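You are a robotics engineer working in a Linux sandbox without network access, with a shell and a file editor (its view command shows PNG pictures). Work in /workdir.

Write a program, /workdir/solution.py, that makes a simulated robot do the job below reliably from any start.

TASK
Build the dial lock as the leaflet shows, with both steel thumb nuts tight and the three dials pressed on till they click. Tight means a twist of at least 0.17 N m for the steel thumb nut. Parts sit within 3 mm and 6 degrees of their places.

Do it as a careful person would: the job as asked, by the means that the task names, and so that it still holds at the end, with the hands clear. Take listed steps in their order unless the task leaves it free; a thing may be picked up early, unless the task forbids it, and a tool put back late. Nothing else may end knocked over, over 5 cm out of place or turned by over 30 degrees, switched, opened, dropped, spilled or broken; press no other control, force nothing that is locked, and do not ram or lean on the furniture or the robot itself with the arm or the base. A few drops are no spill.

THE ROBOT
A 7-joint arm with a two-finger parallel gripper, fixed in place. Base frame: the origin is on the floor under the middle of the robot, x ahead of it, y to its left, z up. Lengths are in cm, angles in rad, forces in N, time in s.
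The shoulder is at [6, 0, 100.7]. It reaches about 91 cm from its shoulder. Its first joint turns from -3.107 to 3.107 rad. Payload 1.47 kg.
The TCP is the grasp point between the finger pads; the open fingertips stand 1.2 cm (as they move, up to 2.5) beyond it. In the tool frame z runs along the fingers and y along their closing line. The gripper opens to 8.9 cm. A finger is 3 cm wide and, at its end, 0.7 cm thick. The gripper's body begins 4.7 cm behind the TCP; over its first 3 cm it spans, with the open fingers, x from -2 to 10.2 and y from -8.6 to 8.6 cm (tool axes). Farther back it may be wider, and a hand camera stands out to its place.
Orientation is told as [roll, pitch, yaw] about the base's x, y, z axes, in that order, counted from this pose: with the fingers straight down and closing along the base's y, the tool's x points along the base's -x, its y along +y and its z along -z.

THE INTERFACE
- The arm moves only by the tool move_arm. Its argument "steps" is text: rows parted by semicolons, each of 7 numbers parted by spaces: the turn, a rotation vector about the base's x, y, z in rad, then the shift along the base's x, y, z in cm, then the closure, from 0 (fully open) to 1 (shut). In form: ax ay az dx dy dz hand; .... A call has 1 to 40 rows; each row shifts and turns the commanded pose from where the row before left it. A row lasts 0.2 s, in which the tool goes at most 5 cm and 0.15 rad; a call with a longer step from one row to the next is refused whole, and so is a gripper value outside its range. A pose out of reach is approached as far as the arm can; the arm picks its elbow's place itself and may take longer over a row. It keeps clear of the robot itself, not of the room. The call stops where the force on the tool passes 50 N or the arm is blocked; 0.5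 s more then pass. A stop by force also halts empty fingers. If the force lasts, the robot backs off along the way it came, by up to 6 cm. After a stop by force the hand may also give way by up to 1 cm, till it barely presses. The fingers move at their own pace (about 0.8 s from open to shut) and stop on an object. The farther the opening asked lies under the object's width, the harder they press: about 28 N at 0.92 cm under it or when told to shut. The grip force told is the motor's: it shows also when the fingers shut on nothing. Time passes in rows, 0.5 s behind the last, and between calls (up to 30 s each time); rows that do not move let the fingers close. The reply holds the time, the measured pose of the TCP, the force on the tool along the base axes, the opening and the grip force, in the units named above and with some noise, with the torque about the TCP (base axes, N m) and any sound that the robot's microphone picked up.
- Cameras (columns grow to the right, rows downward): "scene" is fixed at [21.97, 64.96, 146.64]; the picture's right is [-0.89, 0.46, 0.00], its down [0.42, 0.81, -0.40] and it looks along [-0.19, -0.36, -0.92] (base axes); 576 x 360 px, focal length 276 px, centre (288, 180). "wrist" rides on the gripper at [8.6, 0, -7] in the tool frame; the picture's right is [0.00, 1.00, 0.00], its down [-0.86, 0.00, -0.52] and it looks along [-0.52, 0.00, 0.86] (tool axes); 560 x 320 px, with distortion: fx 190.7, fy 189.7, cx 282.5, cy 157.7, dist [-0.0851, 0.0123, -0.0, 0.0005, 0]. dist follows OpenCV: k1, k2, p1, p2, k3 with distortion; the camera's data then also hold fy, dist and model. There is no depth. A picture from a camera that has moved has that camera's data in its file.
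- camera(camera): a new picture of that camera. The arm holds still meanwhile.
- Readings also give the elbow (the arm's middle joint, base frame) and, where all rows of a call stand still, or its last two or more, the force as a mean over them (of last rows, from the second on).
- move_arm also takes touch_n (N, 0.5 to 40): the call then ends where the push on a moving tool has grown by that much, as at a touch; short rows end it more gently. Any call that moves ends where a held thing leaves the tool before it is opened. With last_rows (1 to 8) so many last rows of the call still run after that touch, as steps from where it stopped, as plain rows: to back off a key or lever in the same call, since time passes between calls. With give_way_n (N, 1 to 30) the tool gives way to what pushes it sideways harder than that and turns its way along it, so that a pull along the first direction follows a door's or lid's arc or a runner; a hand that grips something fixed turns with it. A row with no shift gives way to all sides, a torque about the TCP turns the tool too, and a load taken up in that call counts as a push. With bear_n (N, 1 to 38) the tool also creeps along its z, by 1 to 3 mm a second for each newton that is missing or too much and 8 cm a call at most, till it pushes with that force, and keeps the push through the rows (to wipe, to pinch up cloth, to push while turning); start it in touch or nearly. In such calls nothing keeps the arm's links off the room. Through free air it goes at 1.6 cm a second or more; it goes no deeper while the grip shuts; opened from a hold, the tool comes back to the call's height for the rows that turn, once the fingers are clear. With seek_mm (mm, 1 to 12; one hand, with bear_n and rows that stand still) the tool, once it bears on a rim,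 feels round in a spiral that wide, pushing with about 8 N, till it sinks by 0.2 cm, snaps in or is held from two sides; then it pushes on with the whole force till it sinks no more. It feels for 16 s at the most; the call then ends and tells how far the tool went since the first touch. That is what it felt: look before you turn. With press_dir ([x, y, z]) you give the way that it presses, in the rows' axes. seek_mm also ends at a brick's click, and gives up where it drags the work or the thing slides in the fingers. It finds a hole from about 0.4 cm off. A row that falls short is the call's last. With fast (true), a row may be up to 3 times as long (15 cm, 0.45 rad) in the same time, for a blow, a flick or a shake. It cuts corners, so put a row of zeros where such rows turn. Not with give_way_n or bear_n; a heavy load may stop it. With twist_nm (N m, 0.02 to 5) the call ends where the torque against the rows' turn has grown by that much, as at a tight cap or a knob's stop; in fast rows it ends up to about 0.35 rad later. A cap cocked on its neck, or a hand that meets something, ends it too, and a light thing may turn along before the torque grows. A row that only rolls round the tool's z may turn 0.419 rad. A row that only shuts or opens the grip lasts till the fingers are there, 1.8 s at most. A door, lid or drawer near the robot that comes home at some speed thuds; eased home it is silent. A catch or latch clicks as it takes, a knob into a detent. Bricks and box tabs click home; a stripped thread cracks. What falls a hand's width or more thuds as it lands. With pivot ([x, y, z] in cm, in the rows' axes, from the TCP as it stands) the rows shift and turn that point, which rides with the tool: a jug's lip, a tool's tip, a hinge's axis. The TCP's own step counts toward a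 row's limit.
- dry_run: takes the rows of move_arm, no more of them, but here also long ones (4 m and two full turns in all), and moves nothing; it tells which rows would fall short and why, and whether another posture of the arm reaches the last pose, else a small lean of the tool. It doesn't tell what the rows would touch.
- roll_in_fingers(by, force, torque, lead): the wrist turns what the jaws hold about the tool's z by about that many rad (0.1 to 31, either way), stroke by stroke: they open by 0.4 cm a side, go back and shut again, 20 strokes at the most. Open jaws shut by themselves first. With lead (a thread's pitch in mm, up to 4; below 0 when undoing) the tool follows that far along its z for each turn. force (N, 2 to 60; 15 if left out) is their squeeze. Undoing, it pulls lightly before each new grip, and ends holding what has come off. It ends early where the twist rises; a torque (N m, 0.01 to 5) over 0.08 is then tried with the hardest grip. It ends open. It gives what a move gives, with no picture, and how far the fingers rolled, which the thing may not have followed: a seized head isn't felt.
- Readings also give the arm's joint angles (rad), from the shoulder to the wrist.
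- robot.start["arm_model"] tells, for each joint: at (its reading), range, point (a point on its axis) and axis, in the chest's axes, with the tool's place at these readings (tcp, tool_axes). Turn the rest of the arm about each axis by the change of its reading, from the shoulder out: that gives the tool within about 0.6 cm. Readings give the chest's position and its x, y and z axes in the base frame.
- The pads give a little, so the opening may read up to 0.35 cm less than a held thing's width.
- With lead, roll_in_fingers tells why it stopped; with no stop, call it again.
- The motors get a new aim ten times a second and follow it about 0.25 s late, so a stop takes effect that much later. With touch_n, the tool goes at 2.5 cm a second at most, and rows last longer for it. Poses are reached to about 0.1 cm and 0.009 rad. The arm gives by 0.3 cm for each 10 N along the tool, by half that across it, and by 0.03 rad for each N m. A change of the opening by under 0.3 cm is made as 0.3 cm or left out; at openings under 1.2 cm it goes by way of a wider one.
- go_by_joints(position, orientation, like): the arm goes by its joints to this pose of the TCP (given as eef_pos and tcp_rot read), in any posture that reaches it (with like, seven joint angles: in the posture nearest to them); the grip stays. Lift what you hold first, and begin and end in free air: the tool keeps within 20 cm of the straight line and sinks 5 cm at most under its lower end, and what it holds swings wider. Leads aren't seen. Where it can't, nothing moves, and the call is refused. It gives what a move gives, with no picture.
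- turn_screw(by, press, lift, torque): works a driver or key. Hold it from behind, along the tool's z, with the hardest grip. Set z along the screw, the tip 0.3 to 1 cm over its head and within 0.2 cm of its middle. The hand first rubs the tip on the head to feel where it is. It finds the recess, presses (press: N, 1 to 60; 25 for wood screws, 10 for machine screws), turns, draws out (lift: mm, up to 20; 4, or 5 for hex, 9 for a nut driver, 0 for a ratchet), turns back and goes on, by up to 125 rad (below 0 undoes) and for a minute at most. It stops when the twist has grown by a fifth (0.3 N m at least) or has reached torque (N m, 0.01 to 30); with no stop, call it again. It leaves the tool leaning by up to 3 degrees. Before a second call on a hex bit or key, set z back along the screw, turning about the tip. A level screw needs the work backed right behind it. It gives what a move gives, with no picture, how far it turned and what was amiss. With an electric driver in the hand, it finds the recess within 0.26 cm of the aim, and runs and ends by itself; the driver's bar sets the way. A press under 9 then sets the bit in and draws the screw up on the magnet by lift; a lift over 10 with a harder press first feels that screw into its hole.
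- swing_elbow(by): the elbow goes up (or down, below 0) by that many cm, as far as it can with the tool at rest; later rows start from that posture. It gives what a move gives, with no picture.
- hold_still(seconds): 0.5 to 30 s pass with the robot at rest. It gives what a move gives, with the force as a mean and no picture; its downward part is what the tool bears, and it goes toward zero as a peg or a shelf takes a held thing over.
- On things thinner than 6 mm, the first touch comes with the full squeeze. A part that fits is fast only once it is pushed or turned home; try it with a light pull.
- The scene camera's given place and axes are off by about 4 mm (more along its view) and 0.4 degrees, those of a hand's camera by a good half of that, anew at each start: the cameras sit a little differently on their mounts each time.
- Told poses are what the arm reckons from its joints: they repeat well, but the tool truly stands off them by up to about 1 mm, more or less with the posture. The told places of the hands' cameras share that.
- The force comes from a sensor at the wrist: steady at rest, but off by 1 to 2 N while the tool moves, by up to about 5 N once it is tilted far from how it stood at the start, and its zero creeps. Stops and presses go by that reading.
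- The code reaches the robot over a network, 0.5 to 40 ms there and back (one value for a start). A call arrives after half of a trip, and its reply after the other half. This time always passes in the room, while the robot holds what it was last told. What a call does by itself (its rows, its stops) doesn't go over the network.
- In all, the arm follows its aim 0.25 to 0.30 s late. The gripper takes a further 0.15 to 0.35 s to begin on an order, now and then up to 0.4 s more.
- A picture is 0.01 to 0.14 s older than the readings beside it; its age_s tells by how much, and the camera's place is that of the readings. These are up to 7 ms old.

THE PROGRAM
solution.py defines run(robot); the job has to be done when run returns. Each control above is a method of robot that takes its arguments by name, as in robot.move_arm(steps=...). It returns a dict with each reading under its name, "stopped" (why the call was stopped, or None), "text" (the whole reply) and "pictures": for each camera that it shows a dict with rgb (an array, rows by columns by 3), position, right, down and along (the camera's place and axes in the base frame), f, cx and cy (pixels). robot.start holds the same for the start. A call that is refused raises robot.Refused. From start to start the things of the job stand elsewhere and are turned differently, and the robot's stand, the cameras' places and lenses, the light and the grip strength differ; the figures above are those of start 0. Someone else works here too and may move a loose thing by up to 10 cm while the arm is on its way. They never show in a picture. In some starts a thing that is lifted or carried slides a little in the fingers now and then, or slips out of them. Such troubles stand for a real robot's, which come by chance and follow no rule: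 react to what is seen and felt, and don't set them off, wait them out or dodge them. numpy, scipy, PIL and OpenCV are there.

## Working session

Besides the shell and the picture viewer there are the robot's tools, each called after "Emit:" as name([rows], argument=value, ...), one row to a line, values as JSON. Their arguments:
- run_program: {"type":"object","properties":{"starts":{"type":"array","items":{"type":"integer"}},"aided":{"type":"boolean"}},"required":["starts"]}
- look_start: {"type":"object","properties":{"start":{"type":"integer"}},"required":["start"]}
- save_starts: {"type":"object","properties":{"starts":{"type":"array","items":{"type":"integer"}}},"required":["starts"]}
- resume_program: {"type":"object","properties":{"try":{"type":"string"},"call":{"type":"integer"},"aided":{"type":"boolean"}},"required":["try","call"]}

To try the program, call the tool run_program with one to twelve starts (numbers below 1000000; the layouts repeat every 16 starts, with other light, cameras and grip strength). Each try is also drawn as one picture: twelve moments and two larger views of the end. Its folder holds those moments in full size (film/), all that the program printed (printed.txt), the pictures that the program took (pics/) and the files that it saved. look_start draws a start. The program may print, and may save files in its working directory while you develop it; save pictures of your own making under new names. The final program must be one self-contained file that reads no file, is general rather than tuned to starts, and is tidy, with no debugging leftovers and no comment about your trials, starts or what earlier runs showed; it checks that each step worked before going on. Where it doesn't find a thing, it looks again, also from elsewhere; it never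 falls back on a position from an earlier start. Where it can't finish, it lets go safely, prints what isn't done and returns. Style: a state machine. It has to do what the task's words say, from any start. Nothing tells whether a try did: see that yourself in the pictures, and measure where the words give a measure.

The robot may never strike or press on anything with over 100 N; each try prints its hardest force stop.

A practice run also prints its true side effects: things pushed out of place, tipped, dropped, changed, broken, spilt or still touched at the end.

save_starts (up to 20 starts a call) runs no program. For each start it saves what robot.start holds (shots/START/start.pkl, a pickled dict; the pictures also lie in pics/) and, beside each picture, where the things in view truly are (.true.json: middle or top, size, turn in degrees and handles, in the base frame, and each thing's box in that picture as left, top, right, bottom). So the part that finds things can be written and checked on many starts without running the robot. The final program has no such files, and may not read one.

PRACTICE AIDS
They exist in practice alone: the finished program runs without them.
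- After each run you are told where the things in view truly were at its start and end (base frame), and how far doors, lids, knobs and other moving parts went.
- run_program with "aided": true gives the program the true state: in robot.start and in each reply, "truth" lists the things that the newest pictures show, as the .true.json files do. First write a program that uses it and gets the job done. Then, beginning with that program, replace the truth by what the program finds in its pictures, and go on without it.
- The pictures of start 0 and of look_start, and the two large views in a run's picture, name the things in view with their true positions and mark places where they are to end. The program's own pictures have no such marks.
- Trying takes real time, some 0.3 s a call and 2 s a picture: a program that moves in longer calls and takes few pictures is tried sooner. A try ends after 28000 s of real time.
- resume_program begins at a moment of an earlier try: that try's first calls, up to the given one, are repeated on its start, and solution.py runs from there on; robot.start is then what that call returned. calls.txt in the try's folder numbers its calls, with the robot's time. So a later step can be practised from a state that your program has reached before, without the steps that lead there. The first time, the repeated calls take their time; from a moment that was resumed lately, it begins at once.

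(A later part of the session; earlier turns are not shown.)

```bash
cd /workdir && cat src/f_arm.py src/g_job.py
```

```text
# ---------------------------------------------------------------- moving

LEVEL_AXES = np.diag([-1.0, 1.0, -1.0])     # the tool's axes at roll, pitch and yaw 0


def between(start, end, step, start_heading=None):
    """Stances along the straight way to the end, turning so that the last joint stays in range."""
    first = azimuth(start.at) + start.swing if start_heading is None else start_heading
    turn = azimuth(end.at) + end.swing - first
    count = max(np.linalg.norm(end.at - start.at) / step, np.hypot(turn, end.tilt - start.tilt) / 0.11, 0.5)
    shares = np.linspace(0, 1, int(np.ceil(count - 1e-6)) + 1)[1:]
    return [Stance(start.at + share * (end.at - start.at), first + share * turn,
                   start.tilt + share * (end.tilt - start.tilt)) for share in shares]


class Arm:
    """The robot, with the pose that it was last told and the readings of its last reply."""

    def __init__(self, robot):
        self.robot = robot
        self.mount = np.zeros(6)
        self.heard = ""
        self.take(robot.start)
        self.closure = 1.0 if self.squeezing else np.clip(1 - self.opening / FULL_OPENING, 0, 1)

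    def take(self, reply, anew=True):
        """Reads a reply. With anew, the robot goes on from where it stands, not from what it was told."""
        self.reply = reply
        self.at = np.array(reply["eef_pos"], float)
        self.axes = Rotation.from_euler("xyz", reply["tcp_rot"]).as_matrix() @ LEVEL_AXES
        self.opening = float(np.clip(reply["width"], 0, FULL_OPENING))
        self.squeezing = reply["grip_force"] > 5
        self.heard += " ".join(line for line in reply["text"].splitlines() if line.startswith("heard"))
        if anew:
            self.aim, self.aim_axes = self.at, self.axes

    @property
    def stance(self):
        x = self.aim_axes[:, 0]
        return Stance(self.aim, np.arctan2(x[1], x[0]), np.arcsin(x[2]))

    def _row(self, at, axes):
        turn = Rotation.from_matrix(axes @ self.aim_axes.T).as_rotvec()
        row = " ".join(f"{value:.6f}" for value in (*turn, *(at - self.aim), self.closure))
        self.aim, self.aim_axes = at, axes
        return row

    def go(self, *stances, step=4.0, **guard):
        """Moves through the stances. Gives why it was stopped, or None."""
        start = self.stance
        rough = azimuth(start.at) - self.reply["joint angles"][6]
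        path = between(start, stances[0], step, rough + wrap(start.heading - rough))
        for first, second in zip(stances, stances[1:]):
            path += between(first, second, step)
        path += [] if guard else path[-1:]
        for first in range(0, len(path), 40):
            rows = ";".join(self._row(stance.at, stance.axes) for stance in path[first:first + 40])
            reply = self.robot.move_arm(steps=rows, **guard)
            self.take(reply, anew=bool(reply["stopped"]))
            if reply["stopped"]:
                return reply["stopped"]
        if not guard:
            # A lasting difference between aim and reading is taken up bit by bit.
            lag = Rotation.from_matrix(self.axes @ self.aim_axes.T).as_rotvec()
            self.aim = self.aim + 0.3 * (self.at - self.aim)
            self.aim_axes = Rotation.from_rotvec(0.3 * lag).as_matrix() @ self.aim_axes
        return None

    def settle(self, stance):
        """Comes to the stance again and again until the readings agree with it."""
        for attempt in range(5):
            turn = Rotation.from_matrix(self.axes @ stance.axes.T).magnitude()
            if apart(self.at, stance.at) < 0.04 and turn < 0.004:
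                break
            aside = Stance(stance.at + 0.4 * UP, stance.heading + 0.04 * (-1) ** attempt, stance.tilt)
            if self.go(aside, stance):
                break

    def touch_down(self, depth, force=4.0, step=0.15):
        """Sinks by that much at most. Tells whether it was stopped."""
        return bool(self.go(self.stance.shifted(-depth * UP), step=step, touch_n=force))

    def seek(self, millimetres, force=8.0):
        rows = ";".join([self._row(self.aim, self.aim_axes)] * 3)
        self.take(self.robot.move_arm(steps=rows, bear_n=force, seek_mm=millimetres))

    def aim_opening(self, opening):
        """Sets the opening that the fingers take during the next move."""
        self.closure = float(np.clip(1 - opening / FULL_OPENING, 0, 1))

    def open_to(self, opening):
        self.aim_opening(opening)
        reply = self.robot.move_arm(steps=self._row(self.aim, self.aim_axes))
        self.take(reply, anew=bool(reply["stopped"]))

    def look(self):
        picture = self.robot.camera(camera="wrist")["pictures"]["wrist"]
        note('look', arm=self)
        return View(picture, self.mount, self.at, self.axes, self.opening)


# ---------------------------------------------------------------- the job

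CARRY = 7.4         # things and fingertips travel this high over the table, clear of the built lock
LOOK_TILT = 0.3


class Trouble(Exception):
    """The job can't go on."""


@dataclass
class Sighting:
    pattern: Pattern
    pose: Pose
    score: float
    kind: Kind = None           # known once it has been seen from close by


@dataclass
class Hold:
    """A part in the fingers."""
    kind: Kind
    offset: np.ndarray          # its frame's origin in the tool frame
    turn: float                 # the tool's heading in its frame
    tilt: float
    origin: Pose                # where it was taken from
    width: float = 0.0

    def stance_for(self, pose):
        return Stance.with_point(self.offset, pose.at, pose.yaw + self.turn, self.tilt)


class Job:
    """A state machine: each state is a method that returns the next state, or None at the end."""

    def __init__(self, robot):
        self.robot = robot
        self.arm = Arm(robot)
        self.steps = list(STEPS)        # those still to do
        self.lock = self.chart = self.part = self.view = self.hold = None
        self.sightings = []
        self.surveys = self.attempts = 0

    def run(self):
        state = self.unfold
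        try:
            while state:
                note('state', name=state.__name__, job=self)
                state = state()
        except (Trouble, self.robot.Refused) as trouble:
            print("Stopped:", trouble)
        for step in self.steps:
            print(f"Not done: {step.kind.name} at X = {step.x:+.1f} cm")

    # ---- helpers

    @property
    def step(self):
        return self.steps[0]

    @property
    def table(self):
        return self.lock.at[2] if self.lock else TABLE

    def seat(self, height, step=None):
        step = step or self.step
        return Pose(self.lock.world((step.x, step.y, height)), self.lock.yaw)

    def fits(self, stance, opening=FULL_OPENING):
        return stance.reachable() and (self.chart is None or self.chart.clears(stance, opening))

    def travel(self, goal):
        """Rises, crosses over and sinks to the goal, in front of the leaflets. Gives why it was stopped."""
        start = self.arm.stance
        under = -(start.axes @ self.hold.offset)[2] if self.hold else 0.0
        level = self.table + CARRY + max(under, 2.6)
        up, over = (end.shifted(max(level - end.at[2], 0.0) * UP) for end in (start, goal))
        way = [up, over]
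        for limit in (4.0, -2.0, -8.0) if self.chart else ():
            path = [stance for first, second in zip(way, way[1:]) for stance in between(first, second, 3.0)]
            if all(self.chart.clears(stance, self.arm.opening) for stance in path[:-1]):
                break
            back = along(self.lock.yaw - np.pi / 2)
            way = [up, *(end.shifted(max(self.lock.local(end.at)[1] - limit, 0.0) * back) for end in (up, over)),
                   over]
        return self.arm.go(*way, goal)

    def look_from(self, eye, headings, tilts=(LOOK_TILT, 0.5, 0.65, 0.0)):
        """A picture with the camera at that place, in the first stance that fits; None if none does."""
        for heading in headings:
            for tilt in tilts:
                stance = Stance.with_point(CAMERA, eye, heading, tilt)
                if self.fits(stance):
                    self.arm.aim_opening(FULL_OPENING)
                    if self.travel(stance):
                        raise Trouble("the arm was stopped on its way")
                    return self.arm.look()
        return None

    def look_down_on(self, pose, kind):
        """A picture from straight over a part, with a long part lying across it."""
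        outward = azimuth(pose.at)
        if kind.round:
            headings = outward + np.array([0.0, 0.8, -0.8, 1.6, -1.6, 2.3, -2.3])
        else:
            across = pose.yaw + np.pi / 2 + np.array([0.0, np.pi])
            across = across[np.argsort(abs(wrap(across - outward)))]
            headings = np.r_[across, across + 0.6, across - 0.6, outward]
        height = 19.0 if kind.round else 22.0
        return self.look_from(pose.at * FLAT + (self.table + height) * UP, headings)

    def survey_from(self, angle, radius, swing=0.0):
        eye = SHOULDER * FLAT + radius * along(angle) + (self.table + 39.0) * UP
        return self.look_from(eye, [angle + swing], [NADIR_TILT])

    def note_sightings(self, view):
        """Replaces what was known of the area in this picture by what it shows."""
        self.chart.add(view)
        wanted = {step.kind.pattern for step in self.steps}
        for pattern in wanted:
            for score, pose in search(view, pattern, self.lock.at, 46.0, cell=0.3):
                x, y, _ = abs(self.lock.local(pose.at))
                if (x < 14.0 and y < 5.0) or self.chart.height[self.chart.cells(pose.at)] > 6.0:
                    continue
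                same = [old for old in self.sightings if old.pattern is pattern and apart(old.pose.at, pose.at) < 2.2]
                if not same:
                    self.sightings.append(Sighting(pattern, pose, score))
                elif score > same[0].score and not same[0].kind:
                    same[0].pose, same[0].score = pose, score

    def holding(self):
        return abs(self.arm.opening - self.hold.width) < 0.3

    # ---- states: getting to know the table

    def unfold(self):
        """Takes a posture with the elbow up and the last joint in its middle."""
        self.arm.aim_opening(FULL_OPENING)
        start = self.arm.stance
        self.arm.go(start.shifted(max(TABLE + 34.0 - start.at[2], 0.0) * UP))
        stance = Stance(SHOULDER * FLAT + 40.0 * along(0.5) + (TABLE + 31.0) * UP, 0.5, NADIR_TILT)
        angles = Rotation.from_matrix(stance.axes @ LEVEL_AXES).as_euler("xyz")
        self.arm.take(self.robot.go_by_joints(position=stance.at.tolist(), orientation=angles.tolist(),
                                              like=[0.5, -0.5, 0.0, 2.4, 0.0, 0.7, 0.0]))
        return self.find_case

    def find_case(self):
        best = (0.0, None)
        for angle, radius in [(0.6, 40), (0.0, 38), (1.1, 40), (-0.6, 40), (0.6, 48), (0.0, 48), (1.7, 40), (-1.2, 40)]:
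            view = self.survey_from(angle, radius)
            ahead = SHOULDER * FLAT + 52.0 * along(angle) + TABLE * UP
            best = max([best] + search(view, CASE, ahead, 34.0, cell=0.3), key=lambda hit: hit[0])
            note('case', score=best[0], pose=best[1])
            if best[0] > 0.5:
                break
        pose = best[1]
        if pose is None:
            raise Trouble("the lock's case was not found")
        facing = np.cos(pose.yaw + np.pi / 2 - azimuth(pose.at)) > 0
        self.lock = Pose(pose.at, wrap(pose.yaw if facing else pose.yaw + np.pi))
        self.chart = Chart(self.lock)
        for turn in (-0.55, 0.55, 0.0):
            self.note_sightings(self.survey_from(azimuth(pose.at) + turn, 36.0))
        note('chart', job=self)
        return self.measure_case

    def measure_case(self):
        """Views of the tray from opposite sides tell both its place and the camera's on its mount."""
        views = []
        for x, swing, tilt, height in [(-5.0, 1.57, LOOK_TILT, 19.0), (-8.0, 1.57, 0.0, 17.0),
                                       (0.0, 0.0, LOOK_TILT, 19.0), (0.0, 0.0, 0.0, 17.0),
                                       (8.0, -1.57, 0.0, 17.0), (5.0, -1.57, LOOK_TILT, 19.0)]:
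            view = self.look_from(self.lock.world((x, 0.0, height)), [self.lock.yaw + np.pi / 2 + swing], [tilt])
            views += [view] if view else []
        self.lock, share = calibrate(views, self.lock)
        note('lock', pose=self.lock, share=share, mount=self.arm.mount, views=len(views))
        if share < 0.6:
            raise Trouble("the lock's case could not be measured")
        return self.begin_step

    def begin_step(self):
        if not self.steps:
            return self.withdraw
        self.surveys = self.attempts = 0
        return self.find_part

    def survey(self):
        """Looks over the table again, each time from another place."""
        places = [(0.0, 36, 0.0), (-0.55, 36, 0.0), (0.55, 36, 0.0), (-0.3, 50, 0.0), (0.3, 50, 0.0),
                  (0.3, 40, -1.5), (-0.3, 40, 1.5), (-0.9, 42, 0.0), (0.9, 42, 0.0)]
        if self.surveys >= 2 * len(places):
            raise Trouble(f"no {self.step.kind.name} was found")
        turn, radius, swing = places[self.surveys % len(places)]
        self.surveys += 1
        view = self.survey_from(azimuth(self.lock.at) + turn, radius, swing)
        if view:
            self.note_sightings(view)
        return self.find_part

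    def find_part(self):
        """Examines the likeliest sighting from close by."""
        kind = self.step.kind
        options = [seen for seen in self.sightings if seen.pattern is kind.pattern and seen.kind in (None, kind)]
        if not options:
            return self.survey
        sighting = max(options, key=lambda seen: (seen.kind is kind, seen.score))
        self.sightings = [seen for seen in self.sightings if seen is not sighting]
        guess = sighting.pose
        for _ in range(3):
            view = self.look_down_on(guess, kind)
            hits = search(view, kind.pattern, guess.at * FLAT + self.table * UP, 4.0, cell=0.15) if view else []
            if not hits:
                return self.find_part
            before, guess = guess, min(hits, key=lambda hit: apart(hit[1].at, guess.at) - 2 * hit[0])[1]
            if apart(before.at, guess.at) < (1.5 if kind.round else 0.9) and abs(np.sin(before.yaw - guess.yaw)) < 0.3:
                break
        for other in KINDS:
            pose = measure(view, other, guess, self.table) if other.pattern is kind.pattern else None
            if pose and other is kind:
                self.part, self.view = pose, view
                return self.pick
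            if pose:
                self.sightings.append(Sighting(kind.pattern, pose, 1.0, other))
                break
        return self.find_part

    # ---- states: handling a part

    def crowding(self, heading, gap):
        """The share of the room under the fingers that the picture doesn't show as bare table."""
        kind = self.step.kind
        x, y = np.meshgrid(np.linspace(-1.9, 1.9, 20), kind.grip / 2 + np.linspace(0, gap + 1.4, 12))
        spots = np.dstack([x, y, np.zeros_like(x)])
        spots = Pose(self.part.at * FLAT + self.table * UP, heading).world(np.r_[spots, -spots])
        x, y, _ = np.moveaxis(self.part.local(spots), -1, 0)
        length, width = 1.12 * np.array(kind.size[:2]) + 0.5
        own = ring(0, width / 2)(x, y) if kind.round else box(length, width)(x, y)
        return np.mean((self.view.sample("wood", spots) < 0.4) & self.chart.table[self.chart.cells(spots)] & ~own)

    def plan_hold(self):
        """The best way to take the part: (hold, gap of the fingers, whether it can go straight to its place)."""
        kind, part = self.step.kind, self.part
        tips = max(kind.tips, self.table + 0.15 - part.at[2])
        all_round = np.radians(np.arange(0, 360, 5))
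        plans = []
        for turn in kind.headings + tuple(all_round if kind is not COVER else ()):
            for gap in (0.6, 0.35):
                crowding = self.crowding(part.yaw + turn, gap)
                for tilt in (0.0, 0.2, 0.35, 0.5, 0.65, 0.8) if kind is not COVER else (0.0,):
                    # A tilted finger stands on one corner, which has to keep off the table.
                    lift = max(tips, tips - 0.2 + 1.5 * np.sin(tilt))
                    tcp = lift * UP - fingertip(kind.grip) * Stance(UP, 0.0, tilt).axes[:, 2]
                    tcp[0] += 0.6 * np.sin(tilt)
                    hold = Hold(kind, -tcp @ Stance(UP, 0.0, tilt).axes, turn, tilt, part)
                    stance = hold.stance_for(part)
                    if self.fits(stance, kind.grip + 2 * gap) and stance.shifted(3.0 * UP).reachable():
                        break
                else:
                    continue
                placing = self.placing_hold(hold).stance_for(self.seat(self.step.home))
                direct = tilt == 0 and (kind.round or turn in kind.headings) and self.fits(placing, kind.grip + 2)
                cost = 60 * crowding + (0.6 - gap) + 0.1 * abs(stance.swing)
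                cost += 0.15 * abs(placing.swing) if direct else 1.5 + tilt
                plans.append((cost, hold, gap, direct))
        if not plans:
            raise Trouble(f"the {kind.name} is out of reach")
        note('plan', best=min(plans, key=lambda plan: plan[0]))
        return min(plans, key=lambda plan: plan[0])[1:]

    @staticmethod
    def placing_hold(hold):
        """Nuts and dials may sit at any turn, so they are put on with the fingers closing along the lock."""
        return replace(hold, turn=np.pi / 2) if hold.kind in (NUT, DIAL) else hold

    def look_again(self, pose):
        self.hold = None
        self.sightings.append(Sighting(self.step.kind.pattern, pose, 1.0, self.step.kind))
        return self.find_part

    def pick(self):
        self.attempts += 1
        kind, arm = self.step.kind, self.arm
        if self.attempts > 10:
            raise Trouble(f"the {kind.name} could not be put in place")
        hold, gap, direct = self.plan_hold()
        stance = hold.stance_for(self.part)
        above = stance.shifted((kind.size[2] - kind.tips + 2.2) * UP)
        arm.aim_opening(kind.grip + 2 * gap)
        self.travel(above)
        arm.settle(above)
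        pose, share = fit(arm.look(), self.part, kind.edges[:1], (0.4, 0.2), turning=not kind.round)
        note('hover', moved=self.part.local(pose.at), share=share, turn=pose.yaw - self.part.yaw)
        if share < 0.3 or apart(pose.at, self.part.at) > 0.25:
            return self.look_again(self.part)
        if arm.go(stance, step=0.4, touch_n=5.0):
            arm.go(above)
            return self.look_again(self.part)
        arm.open_to(0.0)
        if abs(arm.opening - kind.grip) > 0.3:
            arm.open_to(kind.grip + 2 * gap)
            return self.look_again(self.part)
        # The pads centre the part between them; in the other directions it stays where it was seen.
        hold.offset = (self.part.at - arm.at) @ arm.axes * (1, 0, 1)
        hold.width = arm.opening
        self.hold = hold
        note('held', hold=hold, view=arm.look())
        return self.bring if direct else self.bring_nearer

    def bring_nearer(self):
        """Sets a part that was awkward to take on a bare spot within easy reach."""
        kind, chart = self.hold.kind, self.chart
        room = chart.room()
        spots = chart.points.reshape(-1, 3)
        reach = apart(spots, SHOULDER)
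        spots = spots[(room.ravel() > 3.0) & (reach > 34) & (reach < 62)]
        best = None
        for spot in spots[::3]:
            pose = Pose(spot * FLAT + self.table * UP, azimuth(spot) - self.hold.turn)
            span = pose.world(np.linspace(-0.5, 0.5, 7)[:, None] * (kind.size[0] - kind.size[1], 0, 0))
            cost = apart(spot, self.arm.at) - 12 * min(room[chart.cells(span)].min(), 6.0)
            if (best is None or cost < best[0]) and self.fits(self.hold.stance_for(pose)) \
                    and self.fits(Stance(pose.at + 3 * UP, azimuth(spot))):
                best = (cost, pose)
        if best is None:
            raise Trouble("there is no bare spot on the table")
        self.hold.origin = best[1]
        return self.set_down

    def set_down(self):
        hold, arm = self.hold, self.arm
        stance = hold.stance_for(hold.origin)
        self.travel(stance.shifted(1.5 * UP))
        if not self.holding():
            return self.dropped
        arm.touch_down(2.2, force=3.0, step=0.1)
        arm.open_to(hold.width + 1.2)
        return self.look_again(hold.origin)

    def dropped(self):
        note('dropped', job=self)
        where = Pose(self.arm.at, self.hold.origin.yaw)
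        return self.look_again(where)

    def bring(self):
        self.hold = self.placing_hold(self.hold)
        stance = self.hold.stance_for(self.seat(self.step.entry + 0.5))
        self.travel(stance)
        if not self.holding():
            return self.dropped
        self.arm.settle(stance)
        note('over', hold=self.hold, view=self.arm.look())
        return self.insert

    def underside(self):
        """The height of the held part's underside over the table."""
        return (self.arm.at + self.arm.axes @ self.hold.offset)[2] - self.table

    def insert(self):
        step, arm = self.step, self.arm
        offsets = [(0, 0), (0, -0.08), (0, 0.08), (0.1, 0), (-0.1, 0), (0, -0.16), (0, 0.16)]
        for k, (x, y) in enumerate(offsets if step.kind is BAR else offsets[:1] * 2):
            stance = self.hold.stance_for(Pose(self.seat(step.entry + 0.3).world((x, y, 0)), self.lock.yaw))
            if k:
                arm.go(arm.stance.shifted((stance.at[2] - arm.at[2]) * UP), stance)
                arm.settle(stance)
            arm.touch_down(self.underside() - step.rest + 0.4)
            note('down', left=self.underside() - step.rest, k=k)
            if self.underside() > step.rest + 0.25 and step.kind is not BAR:
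                arm.seek(3 + 3 * k)
                note('sought', left=self.underside() - step.rest)
            if not self.holding():
                return self.dropped
            if abs(self.underside() - step.rest) < 0.25:
                return {NUT: self.tighten, DIAL: self.press}.get(step.kind, self.let_go)
        return self.set_down

    def tighten(self):
        arm, turned = self.arm, 0.0
        for _ in range(8):
            arm.take(self.robot.roll_in_fingers(by=6 * np.pi, force=15, torque=0.25, lead=1.0))
            turned += arm.reply.get("fingers rolled", 0.0)
            if arm.reply["stopped"] or "twist" in arm.reply["text"]:
                break
        note('tight', turned=turned, text=arm.reply['text'][-200:])
        return self.let_go

    def press(self):
        arm = self.arm
        arm.open_to(DIAL.grip + 1.0)
        self.hold = None
        top = self.seat(self.step.rest + DIAL.size[2] + fingertip(0.0)).at
        above = Stance(top + 0.8 * UP, arm.stance.heading)
        arm.go(above)
        arm.open_to(0.0)
        arm.heard = ""
        for force in (12, 20, 30, 38):
            arm.touch_down(2.6, force, step=0.1)
            note('press', force=force, z=arm.at[2] - top[2], heard=arm.heard)
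            if "snap" in arm.heard:
                break
        arm.go(above)
        return self.check

    def let_go(self):
        self.arm.open_to(self.step.kind.grip + 1.2)
        self.hold = None
        return self.check

    def check(self):
        note('placed', view=self.look_down_on(self.seat(self.step.home), self.step.kind))
        self.steps.pop(0)
        return self.begin_step

    def withdraw(self):
        self.survey_from(azimuth(self.lock.at), 36.0)
        return None


def run(robot):
    Job(robot).run()
```

```bash
cd /workdir && cat src/b_view.py src/c_search.py src/d_fit.py; cat tools/hooks.py tools/build.py tools/ds.py
```

```text
# ---------------------------------------------------------------- pictures

WOOD_TINT = np.array([0.20, 0.33])      # log(R/G), log(G/B) of the table, roughly
GREY_TINT = np.array([-0.16, -0.30])    # of colourless things, counted from the table's


class View:
    """A wrist picture: its camera model, and its colours measured against the table's."""

    def __init__(self, picture, mount, tcp, tool_axes, opening):
        self.mount = mount              # shift and turn of the camera on its mount
        self.told_place = np.array(picture["position"], float)
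        axes = np.array([picture["right"], picture["down"], picture["along"]], float)
        self.told_axes = Rotation.from_matrix(axes).as_matrix()
        self.focal = np.array([picture["f"], picture.get("fy", picture["f"])])
        self.centre = np.array([picture["cx"], picture["cy"]])
        self.dist = np.array(picture.get("dist", np.zeros(5)), float)
        self.maps = self._colour_maps(picture["rgb"].astype(np.float32) + 8)
        self.maps["seen"] = self._beside_hand(tcp, tool_axes, opening)

    @staticmethod
    def _colour_maps(rgb):
        logs = np.log(cv2.GaussianBlur(rgb, (0, 0), 0.6))
        tint = logs[..., :2] - logs[..., 1:]
        wood, is_wood = WOOD_TINT, np.ones(rgb.shape[:2], bool)
        for width in (0.10, 0.07, 0.05):
            near = np.linalg.norm((tint - wood) / (1.0, 1.7), axis=2) < width
            if near.any():
                wood, is_wood = np.median(tint[near], axis=0), near
        red, yellow = np.moveaxis(tint - wood, 2, 0)
        light = logs[..., 1] - np.median(logs[..., 1][is_wood])
        grey = wood + GREY_TINT
        balanced = rgb * np.exp([-grey[0], 0.0, grey[1]]) / np.median(rgb[..., 1][is_wood])
        maps = {
            "wood": ramp(np.hypot(red / 0.15, yellow / 0.26), 1.0, 0.6) * ramp(light, -1.4, -1.1),
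            "yellow": ramp(yellow, 0.15, 0.35) * ramp(red, 0.45, 0.3),
            "grey": ramp(yellow, -0.10, -0.22) * ramp(red, -0.42, -0.3) * ramp(red, 0.05, -0.05),
            "dark": ramp(light, -0.3, -0.65) * ramp(yellow, -0.05, -0.18),
            "red": ramp(red, 0.3, 0.55),
            "blue": ramp(red, -0.24, -0.36) * ramp(yellow, -0.38, -0.55),
            "light": balanced.mean(axis=2),
            "warmth": balanced @ (0.5, 0.5, -1.0),
            "redness": balanced @ (1.0, -1.0, 0.0),
            "blueness": balanced[..., 2],
            "brass": balanced @ (0.0, 1.0, -np.exp(-GREY_TINT[1])),
        }
        return {name: values.astype(np.float32) for name, values in maps.items()}

    def _beside_hand(self, tcp, tool_axes, opening):
        seen = np.ones(self.maps["light"].shape, np.float32)
        half, tip = opening / 2, fingertip(opening)
        finger = np.r_[corners((-1.6, 1.6), (half - 0.1, half + 0.9), [tip + 0.1]),
                       corners((-1.6, 1.6), (half - 0.1, half + 1.9), [tip - 4.0])]
        link = np.r_[corners((-1.9, 1.9), (half, half + 2.6), [tip - 3.6]),
                     corners((-1.9, 1.9), (1.0, 8.6), [-6.0])]
        for piece in (finger, link, finger * (1, -1, 1), link * (1, -1, 1)):
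            pixels = self.project(tcp + piece @ tool_axes.T)
            cv2.fillConvexPoly(seen, cv2.convexHull(np.round(pixels).astype(np.int32)), 0)
        seen[round(self.centre[1] + 0.72 * self.focal[1]):] = 0
        return seen

    def camera(self, mount=None):
        mount = self.mount if mount is None else mount
        return (self.told_place + mount[:3] @ self.told_axes,
                Rotation.from_rotvec(mount[3:]).as_matrix() @ self.told_axes)

    def project(self, points, mount=None):
        place, axes = self.camera(mount)
        ray = (points - place) @ axes.T
        x, y = np.moveaxis(np.clip(ray[..., :2] / np.maximum(ray[..., 2:], 1e-3), -3, 3), -1, 0)
        k1, k2, p1, p2, k3 = self.dist
        r2 = x * x + y * y
        gain = 1 + r2 * (k1 + r2 * (k2 + r2 * k3))
        bent = np.stack([x * gain + 2 * p1 * x * y + p2 * (r2 + 2 * x * x),
                         y * gain + p1 * (r2 + 2 * y * y) + 2 * p2 * x * y], axis=-1)
        return bent * self.focal + self.centre

    def sample(self, name, points):
        """A map's values where these points of the room show; 0 where they are hidden."""
        pixels = self.project(points).astype(np.float32).reshape(len(points), -1, 2)
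        values, seen = (cv2.remap(self.maps[key], pixels, None, cv2.INTER_LINEAR)
                        for key in (name, "seen"))
        return (values * (seen > 0.99)).reshape(points.shape[:-1])


# ---------------------------------------------------------------- finding things by colour

def box(length, width):
    return lambda x, y: (abs(x) <= length / 2) & (abs(y) <= width / 2)


def frame(length, width, band):
    return lambda x, y: box(length, width)(x, y) & ~box(length - 2 * band, width - 2 * band)(x, y)


def ends(inner, outer, width):
    return lambda x, y: (abs(x) >= inner) & box(2 * outer, width)(x, y)


def ring(inner, outer):
    return lambda x, y: (np.hypot(x, y) >= inner) & (np.hypot(x, y) <= outer)


@dataclass(eq=False)
class Pattern:
    """A look from above: terms of (colour, region, share that rules out, share that is sure)."""
    height: float
    half: float
    turns: int
    terms: list


def disc_pattern(colour, radius, height):
    return Pattern(height, 3.5, 1, [(colour, ring(0, radius), 0.3, 1.0), (colour, ring(2.3, 3.1), 0.4, 0.1),
                                    ("wood", ring(2.0, 2.8), 0.2, 0.7)])


CASE = Pattern(2.2, 16, 60, [("yellow", frame(26.8, 8.8, 1.2), 0.3, 1.0), ("grey", box(22, 4), 0.4, 0.9),
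                             ("yellow", frame(31, 13, 1.2), 0.5, 0.1)])
DARK_PLATE = Pattern(1.8, 15, 60, [("dark", box(23.0, 5.0), 0.5, 1.0), ("dark", ends(9, 11.3, 5.0), 0.4, 0.9),
                                   ("dark", frame(28, 9.6, 1.2), 0.6, 0.1)])
BRASS_ROD = Pattern(0.7, 10, 90, [("yellow", box(14.4, 0.8), 0.4, 1.0), ("yellow", ends(5.5, 7.3, 0.8), 0.3, 0.8),
                                  ("yellow", ends(8.2, 9.6, 0.8), 0.75, 0.1),
                                  ("wood", frame(17, 3.8, 0.7), 0.15, 0.6)])
RED_DISC = disc_pattern("red", 1.5, 0.8)
BLUE_DISC = disc_pattern("blue", 1.5, 0.8)
GREY_DISC = disc_pattern("grey", 1.2, 1.4)


def search(view, pattern, centre, half, cell=0.25):
    """All (score, pose) at which the pattern shows round a point of the table, best first."""
    points = grid(half + pattern.half, cell) + centre
    maps = {name: view.sample(name, points + pattern.height * UP)
            for name in {term[0] for term in pattern.terms}}
    patch = grid(pattern.half, cell)
    best, best_yaw = np.zeros((2,) + points.shape[:2])
    for yaw in np.arange(pattern.turns) * np.pi / pattern.turns:
        x, y, _ = np.moveaxis(patch @ about_z(yaw), 2, 0)
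        score = 1.0
        for name, region, low, high in pattern.terms:
            mask = region(x, y).astype(np.float32)
            share = cv2.filter2D(maps[name], -1, mask / mask.sum(), borderType=cv2.BORDER_CONSTANT)
            score = score * ramp(share, low, high)
        best_yaw[score > best] = yaw
        best = np.maximum(best, score)
    best = ndimage.gaussian_filter(best, 0.7)
    peaks = (best > 0.25) & (best == ndimage.maximum_filter(best, round(2.5 / cell)))
    peaks &= np.linalg.norm(points - centre, axis=2) <= half
    found = [(best[i, j], Pose(points[i, j], best_yaw[i, j])) for i, j in np.argwhere(peaks)]
    return sorted(found, key=lambda hit: -hit[0])


# ---------------------------------------------------------------- measuring things by their edges

@dataclass
class Edge:
    """Points of a thing's edge, with normals, and the step that a colour makes along them."""
    points: np.ndarray
    normals: np.ndarray
    colour: str
    step: float


def circle(radius, height, colour, step, centre=(0.0, 0.0)):
    normals = along(np.linspace(0, 2 * np.pi, int(16 + 20 * radius), endpoint=False))
    return Edge(radius * normals + (*centre, height), normals, colour, step)


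def segment(start, end, height, colour, step, count):
    """A straight edge; its normals point to the right of the way from start to end."""
    points = np.linspace((*start, height), (*end, height), count)
    normal = np.cross(points[-1] - points[0], UP)
    return Edge(points, np.tile(normal / np.linalg.norm(normal), (count, 1)), colour, step)


def joined(*edges):
    return replace(edges[0], points=np.concatenate([edge.points for edge in edges]),
                   normals=np.concatenate([edge.normals for edge in edges]))


def sides(length, width, height, colour, step):
    """The two long and the two short sides of a rectangle, as two edges."""
    x, y = length / 2, width / 2
    a, b = x - 0.4, y - 0.25
    return [joined(segment((-a, -y), (a, -y), height, colour, step, 40),
                   segment((a, y), (-a, y), height, colour, step, 40)),
            joined(segment((x, -b), (x, b), height, colour, step, 14),
                   segment((-x, b), (-x, -b), height, colour, step, 14))]


def trace(view, pose, edge, span):
    """How far along its normals an edge shows from where it is expected: (offset, found, seen)."""
    cell = 0.025
    offsets = np.arange(-round(span / cell) - 4, round(span / cell) + 5) * cell
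    line = edge.points[:, None] + offsets[:, None] * edge.normals[:, None]
    sideways = 0.06 * np.cross(UP, edge.normals)[:, None]
    points = pose.world(np.stack([line - sideways, line, line + sideways], axis=1))
    seen = view.sample("seen", points).min(axis=(1, 2)) > 0.5
    profile = view.sample(edge.colour, points).mean(axis=1)
    rise = ndimage.gaussian_filter1d(profile, 2.0, axis=1, order=1, mode="nearest") * 10 / edge.step
    peak = rise[:, 4:-4].argmax(axis=1) + 4
    before, top, after = (rise[np.arange(len(peak)), peak + k] for k in (-1, 0, 1))
    found = seen & (top > 1) & (top >= before) & (top >= after)
    between = 0.5 * (after - before) / np.maximum(2 * top - before - after, 1e-6)
    return offsets[peak] + cell * np.clip(between, -0.5, 0.5), found, seen


def fit(view, pose, edges, spans=(0.5, 0.25, 0.15), turning=False):
    """The pose near a guess that suits the edges, and the share of the worst edge that agrees."""
    for span in spans:
        traces = [trace(view, pose, edge, span) for edge in edges]
        offsets, found, seen = (np.concatenate(column) for column in zip(*traces))
        points = np.concatenate([edge.points for edge in edges])
        normals = np.concatenate([edge.normals for edge in edges])
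        which = np.concatenate([np.full(len(edge.points), k) for k, edge in enumerate(edges)])
        # unknowns: shift, turn, and how much wider each edge shows than it is
        rows = np.c_[normals[:, :2], np.cross(points, normals)[:, 2] * turning, np.eye(len(edges))[which]]
        prior = np.diag([1e-2, 1e-2, 1e-2] + [4.0] * len(edges))
        weights = found * 1.0
        for scale in (1.0, 0.5, 0.25, 0.25):
            change = np.linalg.solve(rows.T * weights @ rows + prior, rows.T * weights @ offsets)
            misses = offsets - rows @ change
            weights = found / (1 + (misses / (scale * span)) ** 2) ** 2
        pose = Pose(pose.world((*change[:2], 0.0)), pose.yaw + change[2])
    agrees = found & (abs(misses) < 0.07) & (abs(change[3:][which]) < 0.12)
    shares = [agrees[which == k].sum() / max(seen[which == k].sum(), 0.4 * (which == k).sum())
              for k in range(len(edges))]
    note('fit', grow=change[3:], shares=shares)
    return pose, min(shares)


TRAY = sides(24.0, 5.8, 3.45, "warmth", 0.1)


def calibrate(views, lock):
    """The lock's pose and the camera's place on its mount, from views of the tray's rim."""
    mount = views[0].mount
    for span in (0.7, 0.3, 0.2):
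        marks = []
        for view in views:
            for edge in TRAY:
                offsets, found, _ = trace(view, lock, edge, span)
                points, normals = edge.points[found], edge.normals[found]
                shown = lock.world(points + offsets[found, None] * normals)
                way = view.project(shown + 0.1 * np.cross(UP, normals) @ about_z(lock.yaw).T) - view.project(shown)
                across = way[:, ::-1] * (1, -1) / np.linalg.norm(way, axis=1, keepdims=True)
                marks.append((view, points, normals, view.project(shown), across))

        def misses(x):
            pose = Pose(x[:3], x[3])
            return np.concatenate([
                ((view.project(pose.world(points + x[10] * normals), x[4:10]) - pixels) * across).sum(axis=1)
                for view, points, normals, pixels, across in marks])

        def costs(x):
            miss = misses(x) / (2.5 * span)
            return np.r_[2.5 * span * np.sign(miss) * np.sqrt(np.log1p(miss ** 2)),
                         (x[2] - TABLE) / 0.6, x[4:7] / 0.15, x[7:10] / 0.003, x[10] / 0.02]

        result = optimize.least_squares(costs, np.r_[lock.at, lock.yaw, mount, 0.0], x_scale="jac")
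        lock = Pose(result.x[:3], result.x[3])
        mount[:] = result.x[4:10]
    expected = sum((view.sample("seen", lock.world(edge.points)) > 0.5).sum() for view in views for edge in TRAY)
    return lock, (abs(misses(result.x)) < 0.8).sum() / max(expected, 1)



# ======== dev hooks
import pickle as _pk, traceback as _tb
_S = {'n': 0, 'truth': {}, 'rec': [], 'robot': None}
np.set_printoptions(precision=3, suppress=True, linewidth=250)
def _log(*a):
    with open('log.txt', 'a') as f: print(*a, file=f)
def _fmt(v):
    if isinstance(v, Pose) and 0: pass
    if isinstance(v, Pose): return 'Pose(%s,%.1f)' % (np.round(v.at, 2), np.degrees(wrap(v.yaw)))
    if isinstance(v, Hold): return 'Hold(%s turn %.0f tilt %.2f w %.2f)' % (np.round(v.offset, 2), np.degrees(v.turn), v.tilt, v.width)
    if isinstance(v, (View, Job, Arm)): return ''
    if isinstance(v, (tuple, list)): return '(' + ','.join(_fmt(x) for x in v) + ')'
    if isinstance(v, (float, np.floating)): return '%.3f' % v
    return str(v)
def note(tag, **kw):
    if tag == 'look':
        a = kw['arm']; _S['rec'].append(dict(n=_S['n'], at=a.at, axes=a.axes, opening=a.opening, mount=a.mount.copy(), truth=_S.get('last'), state=_S.get('state'), notes=[]))
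        return
    if tag == 'state':
        j = kw['job']; _S['state'] = (kw['name'], j.steps[0].kind.name if j.steps else '', len(j.steps)); _S['job'] = j
        
        if kw['name'] not in ('begin_step','let_go','check','bring'): _log('== [%d t%.0f]' % (_S['n'], j.arm.reply['time']), *_S['state'])
        return
    if tag == 'chart':
        j = kw['job']; c = j.chart
        cv2.imwrite('chart.png', cv2.resize(np.dstack([c.bare * 200, c.table * 90, (c.height>0)*60+c.height * 7]).astype(np.uint8)[::-1],None,fx=2,fy=2,interpolation=0))
        _log('  sightings', [(s.pattern.terms[0][0], *np.round(j.lock.local(s.pose.at)[:2]).astype(int).tolist(), round(float(s.score), 2)) for s in j.sightings]); return
    if _S['rec']:
        _S['rec'][-1]['notes'].append((tag, {k: ((v.at, v.yaw) if isinstance(v, Pose) else (v.kind.name, v.offset, v.turn, v.tilt, v.width) if isinstance(v, Hold) else v)
                                              for k, v in kw.items() if isinstance(v, (Pose, Hold, float, int, str, np.ndarray))}))
    extra = ''
    if _S.get('last') and tag in ('measure', 'held', 'over', 'placed', 'slid'):
        j = _S['job']; ref = kw['pose'].at if tag == 'measure' else j.seat(0).at if tag == 'placed' else j.arm.at
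        T = [t for t in _S['last'] if 'rest' not in t['name']]
        if T and not (tag == 'measure' and kw['share'] < .55):
            key = j.step.kind.name.split()[-1]; T = [t for t in T if tag == 'measure' or t['name'].endswith(key)] or T
            t = min(T, key=lambda t: apart(np.array(t['centre']), ref)); c = np.array(t['centre'])
            if tag == 'measure': d = kw['pose'].local(c)
            elif tag == 'placed': d = j.lock.local(c) - (j.step.x, j.step.y, 0)
            else: d = (c - j.arm.at) @ j.arm.axes
            extra = ' TRUE %s d=%s yaw %s tilt %s' % (t['name'], np.round(d, 2), t['yaw'], t['tilt'])
    if tag == 'measure' and kw['share'] < .4: return
    if tag != 'fit' or _S.get('fits'): _log('  ', tag, *('%s=%s' % (k, _fmt(v)) for k, v in kw.items() if _fmt(v)), extra)
class _Proxy:
    def __init__(s, r): s._r = r; s.start = r.start; s.Refused = r.Refused
    def __getattr__(s, name):
        f = getattr(s._r, name)
        def call(**kw):
            _S['n'] += 1; o = f(**kw)
            if name == 'camera': _S['last'] = o.get('truth')
            else:
                txt = ' / '.join(l for l in o['text'].split('\n') if l.startswith(('stopped', 'heard', 'the tool went', 'fingers rolled')) or ':' not in l)
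                if txt: _log('     #%d' % _S['n'], name, {k: v for k, v in kw.items() if k != 'steps'}, o.get('eef_pos'), 'F', o.get('force'), 'w', o.get('width'), '|', txt.replace('; the commanded pose is now the measured one', '').replace("; the commanded pose now lies on the row's line, as far along as the tool got", ' (line)').replace('the force on the tool changed by as much as was asked', 'touch'))
            return o
        return call
_run = run
def run(robot):
    try: _run(_Proxy(robot))
    except Exception: _log(_tb.format_exc()); raise
    finally: _pk.dump(_S['rec'], open('rec.pkl', 'wb'))
import sys,glob,re
src=''.join(open(f).read() for f in sorted(glob.glob('/workdir/src/*.py')))
if sys.argv[1:]==['final']:
    src=''.join(l for l in src.splitlines(True) if not l.lstrip().startswith('note('))
    src=re.sub(r'\n{4,}','\n\n\n',src)
else:
    src+=open('/workdir/tools/hooks.py').read()
    for f in sys.argv[1:]: src+='\n'+open(f).read()
compile(src,'solution.py','exec'); open('/workdir/solution.py','w').write(src); print(len(src.splitlines()),'lines')
import sys,glob,json,pickle,ast,re,numpy as np,cv2
def lib(*parts):
    g={'__name__':'lib'}
    import types; m=types.ModuleType('lib'); sys.modules['lib']=m; m.note=lambda *a,**k: m.notes.append((a[0],k)); m.notes=[]
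    for f in sorted(glob.glob('/workdir/src/*.py')):
        if not parts or f.split('/')[-1][0] in parts: exec(compile(open(f).read(),f,'exec'),m.__dict__)
    return m
RUN={0:'006',12:'006',14:'008',15:'008'}
def rundir(s): return '/workdir/runs/%s_start%d'%(RUN.get(s,'007'),s)
def pic(f):
    j=json.load(open(f[:-4]+'.json')); j['rgb']=cv2.imread(f)[...,::-1].copy(); return j
def survey(s): return [pic(f) for f in sorted(glob.glob(rundir(s)+'/pics/*wrist.png'))[1:5]]
def truth0(s):
    T=[];cur=None
    for l in open('/workdir/view/all.txt'):
        if l[0]!=' ': cur=int(l.split()[0])
        elif cur==s: T.append(ast.literal_eval(l.strip()))
    return T
from scipy.spatial.transform import Rotation as Rot
def mkview(L,p,mount=None,w=8.9):
    A=np.array([p['right'],p['down'],p['along']],float)
    T=np.array([[0,1,0],[-0.857,0,-0.515],[-0.515,0,0.857]])
    R=A.T@T
    return L.View(p,np.zeros(6) if mount is None else mount,np.array(p['position'])-R@[8.56,0,-7.06],R,w)
```

```bash
cd /workdir && ls runs | tail -20; grep -n "plan\|state\|hover" runs/015_start14/log.txt | tail -30; head -c 3000 view/all.txt
```

```text
007_start11
007_start13
007_start2
007_start3
007_start4
007_start5
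007_start6
007_start7
007_start8
007_start9
008_start14
008_start15
009_start15
010_start14
011_start14
012_start14
013_start14
014_start14
015_start14
015_start4
11:   plan best=(0.789,Hold([0.  0.  3.9] turn 310 tilt 0.00 w 0.00),0.600,True) 
12:   hover moved=[-0.018 -0.015  0.   ] share=0.820 turn=0.000 
28:   plan best=(0.245,Hold([0.  0.  3.9] turn 90 tilt 0.00 w 0.00),0.600,True) 
29:   hover moved=[-0.02  -0.002  0.   ] share=0.740 turn=0.000 
39:   plan best=(0.167,Hold([0.  0.  3.9] turn 80 tilt 0.00 w 0.00),0.600,True) 
40:   hover moved=[-0.059 -0.057  0.   ] share=0.640 turn=0.000 
53:   plan best=(1.503,Hold([0.   0.   3.93] turn 285 tilt 0.00 w 0.00),0.600,False) 
54:   hover moved=[-0.    -0.109  0.   ] share=0.667 turn=0.017 
63:   plan best=(1.501,Hold([0.   0.   3.93] turn 285 tilt 0.00 w 0.00),0.600,False) 
64:   hover moved=[-0.    -0.196  0.   ] share=0.775 turn=0.010 
73:   plan best=(1.501,Hold([0.   0.   3.93] turn 285 tilt 0.00 w 0.00),0.600,False) 
74:   hover moved=[ 0.   -0.21  0.  ] share=0.787 turn=0.009 
83:   plan best=(1.500,Hold([0.   0.   3.93] turn 285 tilt 0.00 w 0.00),0.600,False) 
84:   hover moved=[ 0.    -0.197  0.   ] share=0.775 turn=0.008 
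93:   plan best=(1.500,Hold([0.   0.   3.93] turn 285 tilt 0.00 w 0.00),0.600,False) 
94:   hover moved=[ 0.    -0.211  0.   ] share=0.812 turn=0.007 
103:   plan best=(1.500,Hold([0.   0.   3.93] turn 285 tilt 0.00 w 0.00),0.600,False) 
104:   hover moved=[-0.    -0.199  0.   ] share=0.800 turn=0.009 
113:   plan best=(1.500,Hold([0.   0.   3.93] turn 285 tilt 0.00 w 0.00),0.600,False) 
114:   hover moved=[ 0.    -0.221  0.   ] share=0.835 turn=0.006 
123:   plan best=(1.500,Hold([0.   0.   3.93] turn 285 tilt 0.00 w 0.00),0.600,False) 
124:   hover moved=[ 0.    -0.188  0.   ] share=0.787 turn=0.014 
133:   plan best=(1.500,Hold([0.   0.   3.93] turn 285 tilt 0.00 w 0.00),0.600,False) 
134:   hover moved=[ 0.    -0.238  0.   ] share=0.787 turn=0.008 
143:   plan best=(1.500,Hold([0.   0.   3.93] turn 285 tilt 0.00 w 0.00),0.600,False) 
144:   hover moved=[-0.    -0.191  0.   ] share=0.713 turn=0.010 
0 [-3.83, 47.13, 108.63] [0.0, 0.002, -0.002] [0.01, -0.01, 100.7] [1.761, 0.01, 0.016, 1.686, 0.002, 1.443, -1.365] [ 21.97  64.96 146.64] 275.5 (360, 576, 3) 190.7 [-0.0851  0.0123 -0.      0.0005  0.    ] (320, 560, 3)
     {'name': 'black lock cover', 'centre': [29.6, 39.4, 75.7], 'size': [24.0, 5.8, 0.6], 'yaw': -34.0, 'tilt': 0, 'foot_top_z': [75.4, 76.0]}
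     {'name': 'blue code wheel', 'centre': [26.0, 69.4, 75.3], 'size': [3.4, 3.2, 2.6], 'yaw': -88.0, 'tilt': 0, 'foot_top_z': [74.0, 76.6]}
     {'name': 'blue latch cover', 'centre': [4.2, 72.1, 74.2], 'size': [5.0, 11.4, 0.5], 'yaw': -42.0, 'tilt': 0, 'foot_top_z': [74.0, 74.5]}
     {'name': 'locking bar', 'centre': [47.9, 33.2, 75.6], 'size': [15.0, 1.4, 3.2], 'yaw': 141.0, 'tilt': 0, 'foot_top_z': [74.0, 77.2]}
     {'name': 'number dial', 'centre': [49.2, 20.7, 74.8], 'size': [3.2, 3.2, 1.7], 'yaw': 32.0, 'tilt': 0, 'foot_top_z': [74.0, 75.7]}
     {'name': 'number dial', 'centre': [60.8, 23.2, 74.8], 'size': [3.2, 3.2, 1.7], 'yaw': 39.0, 'tilt': 0, 'foot_top_z': [74.0, 75.7]}
     {'name': 'number dial', 'centre': [68.8, 37.2, 74.8], 'size': [3.2, 3.2, 1.7], 'yaw': 52.0, 'tilt': 0, 'foot_top_z': [74.0, 75.7]}
     {'name': 'red code wheel', 'centre': [21.4, 58.2, 75.3], 'size': [3.4, 3.2, 2.6], 'yaw': 46.0, 'tilt': 0, 'foot_top_z': [74.0, 76.6]}
     {'name': 'steel thumb nut', 'centre': [48.8, 55.7, 74.7], 'size': [2.5, 2.4, 1.4], 'yaw': 70.0, 'tilt': 0, 'foot_top_z': [74.0, 75.4]}
     {'name': 'steel thumb nut', 'centre': [60.6, 43.4, 74.7], 'size': [2.5, 2.4, 1.4], 'yaw': 157.0, 'tilt': 0, 'foot_top_z': [74.0, 75.4]}
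     {'name': 'white code wheel', 'centre': [35.3, 66.2, 75.3], 'size': [3.4, 3.2, 2.6], 'yaw': 151.0, 'tilt': 0, 'foot_top_z': [74.0, 76.6]}
1 [25.09, 41.01, 106.92] [0.0, 0.0, 0.0] [-0.01, -0.0, 100.69] [1.124, -0.093, 0.01, 1.85, 0.0, 1.382, -2.009] [ 22.07 -64.9  146.73] 226.3 (360, 576, 3) 190.7 [-0.0851  0.0123 -0.      0.0005  0.    ] (320, 560, 3)
     {'name': 'black lock cover', 'centre': [26.0, 36.6, 75.7], 'size': [24.0, 5.8, 0.6], 'yaw': -23.0, 'tilt': 0, 'foot_top_z': [75.4, 76.0]}
     {'name': 'blue code wheel', 'centre': [40.6, 59.5, 75.3], 'size': [3.4, 3.2, 2.6], 'yaw': 53.0, 'tilt': 0, 'foot_top_z': [74.0, 76.6]}
     {'name': 'blue latch cover', 'centre': [7.8, 61.5, 74.2], 'size': [5.0, 11.4, 0.5], 'yaw': -42.0, 'tilt': 0, 'foot_top_z': [74.0, 74.5]}
     {'name': 'cover rest', 'centre': [26.0, 36.6, 74.7], 'size': [17.2, 7.0, 1.4], 'yaw': -23.0, 'tilt': 0, 'foot_top_z': [74.0, 75.4]}
     {'name': 'locking bar', 'centre': [44.9, 17.4, 75.6], 'size': [15.0, 1.4, 3.2], 'yaw': -143.0, 'tilt': 0, 'foot_top_z': [74.0, 77.2]}
     {'name': 'number dial', 'centre': [43.4, 28.4, 74.8], 'size': [3.2, 3.2, 1.7], 'yaw': 138.0, 'tilt': 0, 'foot_top_z': [74.0, 75.7]}
     {'name': 'number dial', 'centre': [58.1, 17.3, 74.8], 'size': [3.2, 3.2, 1.7], 'yaw': -27.0, 'tilt': 0, 'foot_top_z': [74.0, 75.7]}
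     {'name': 'number dial', 'centre': [62.2, 24.8, 7
```

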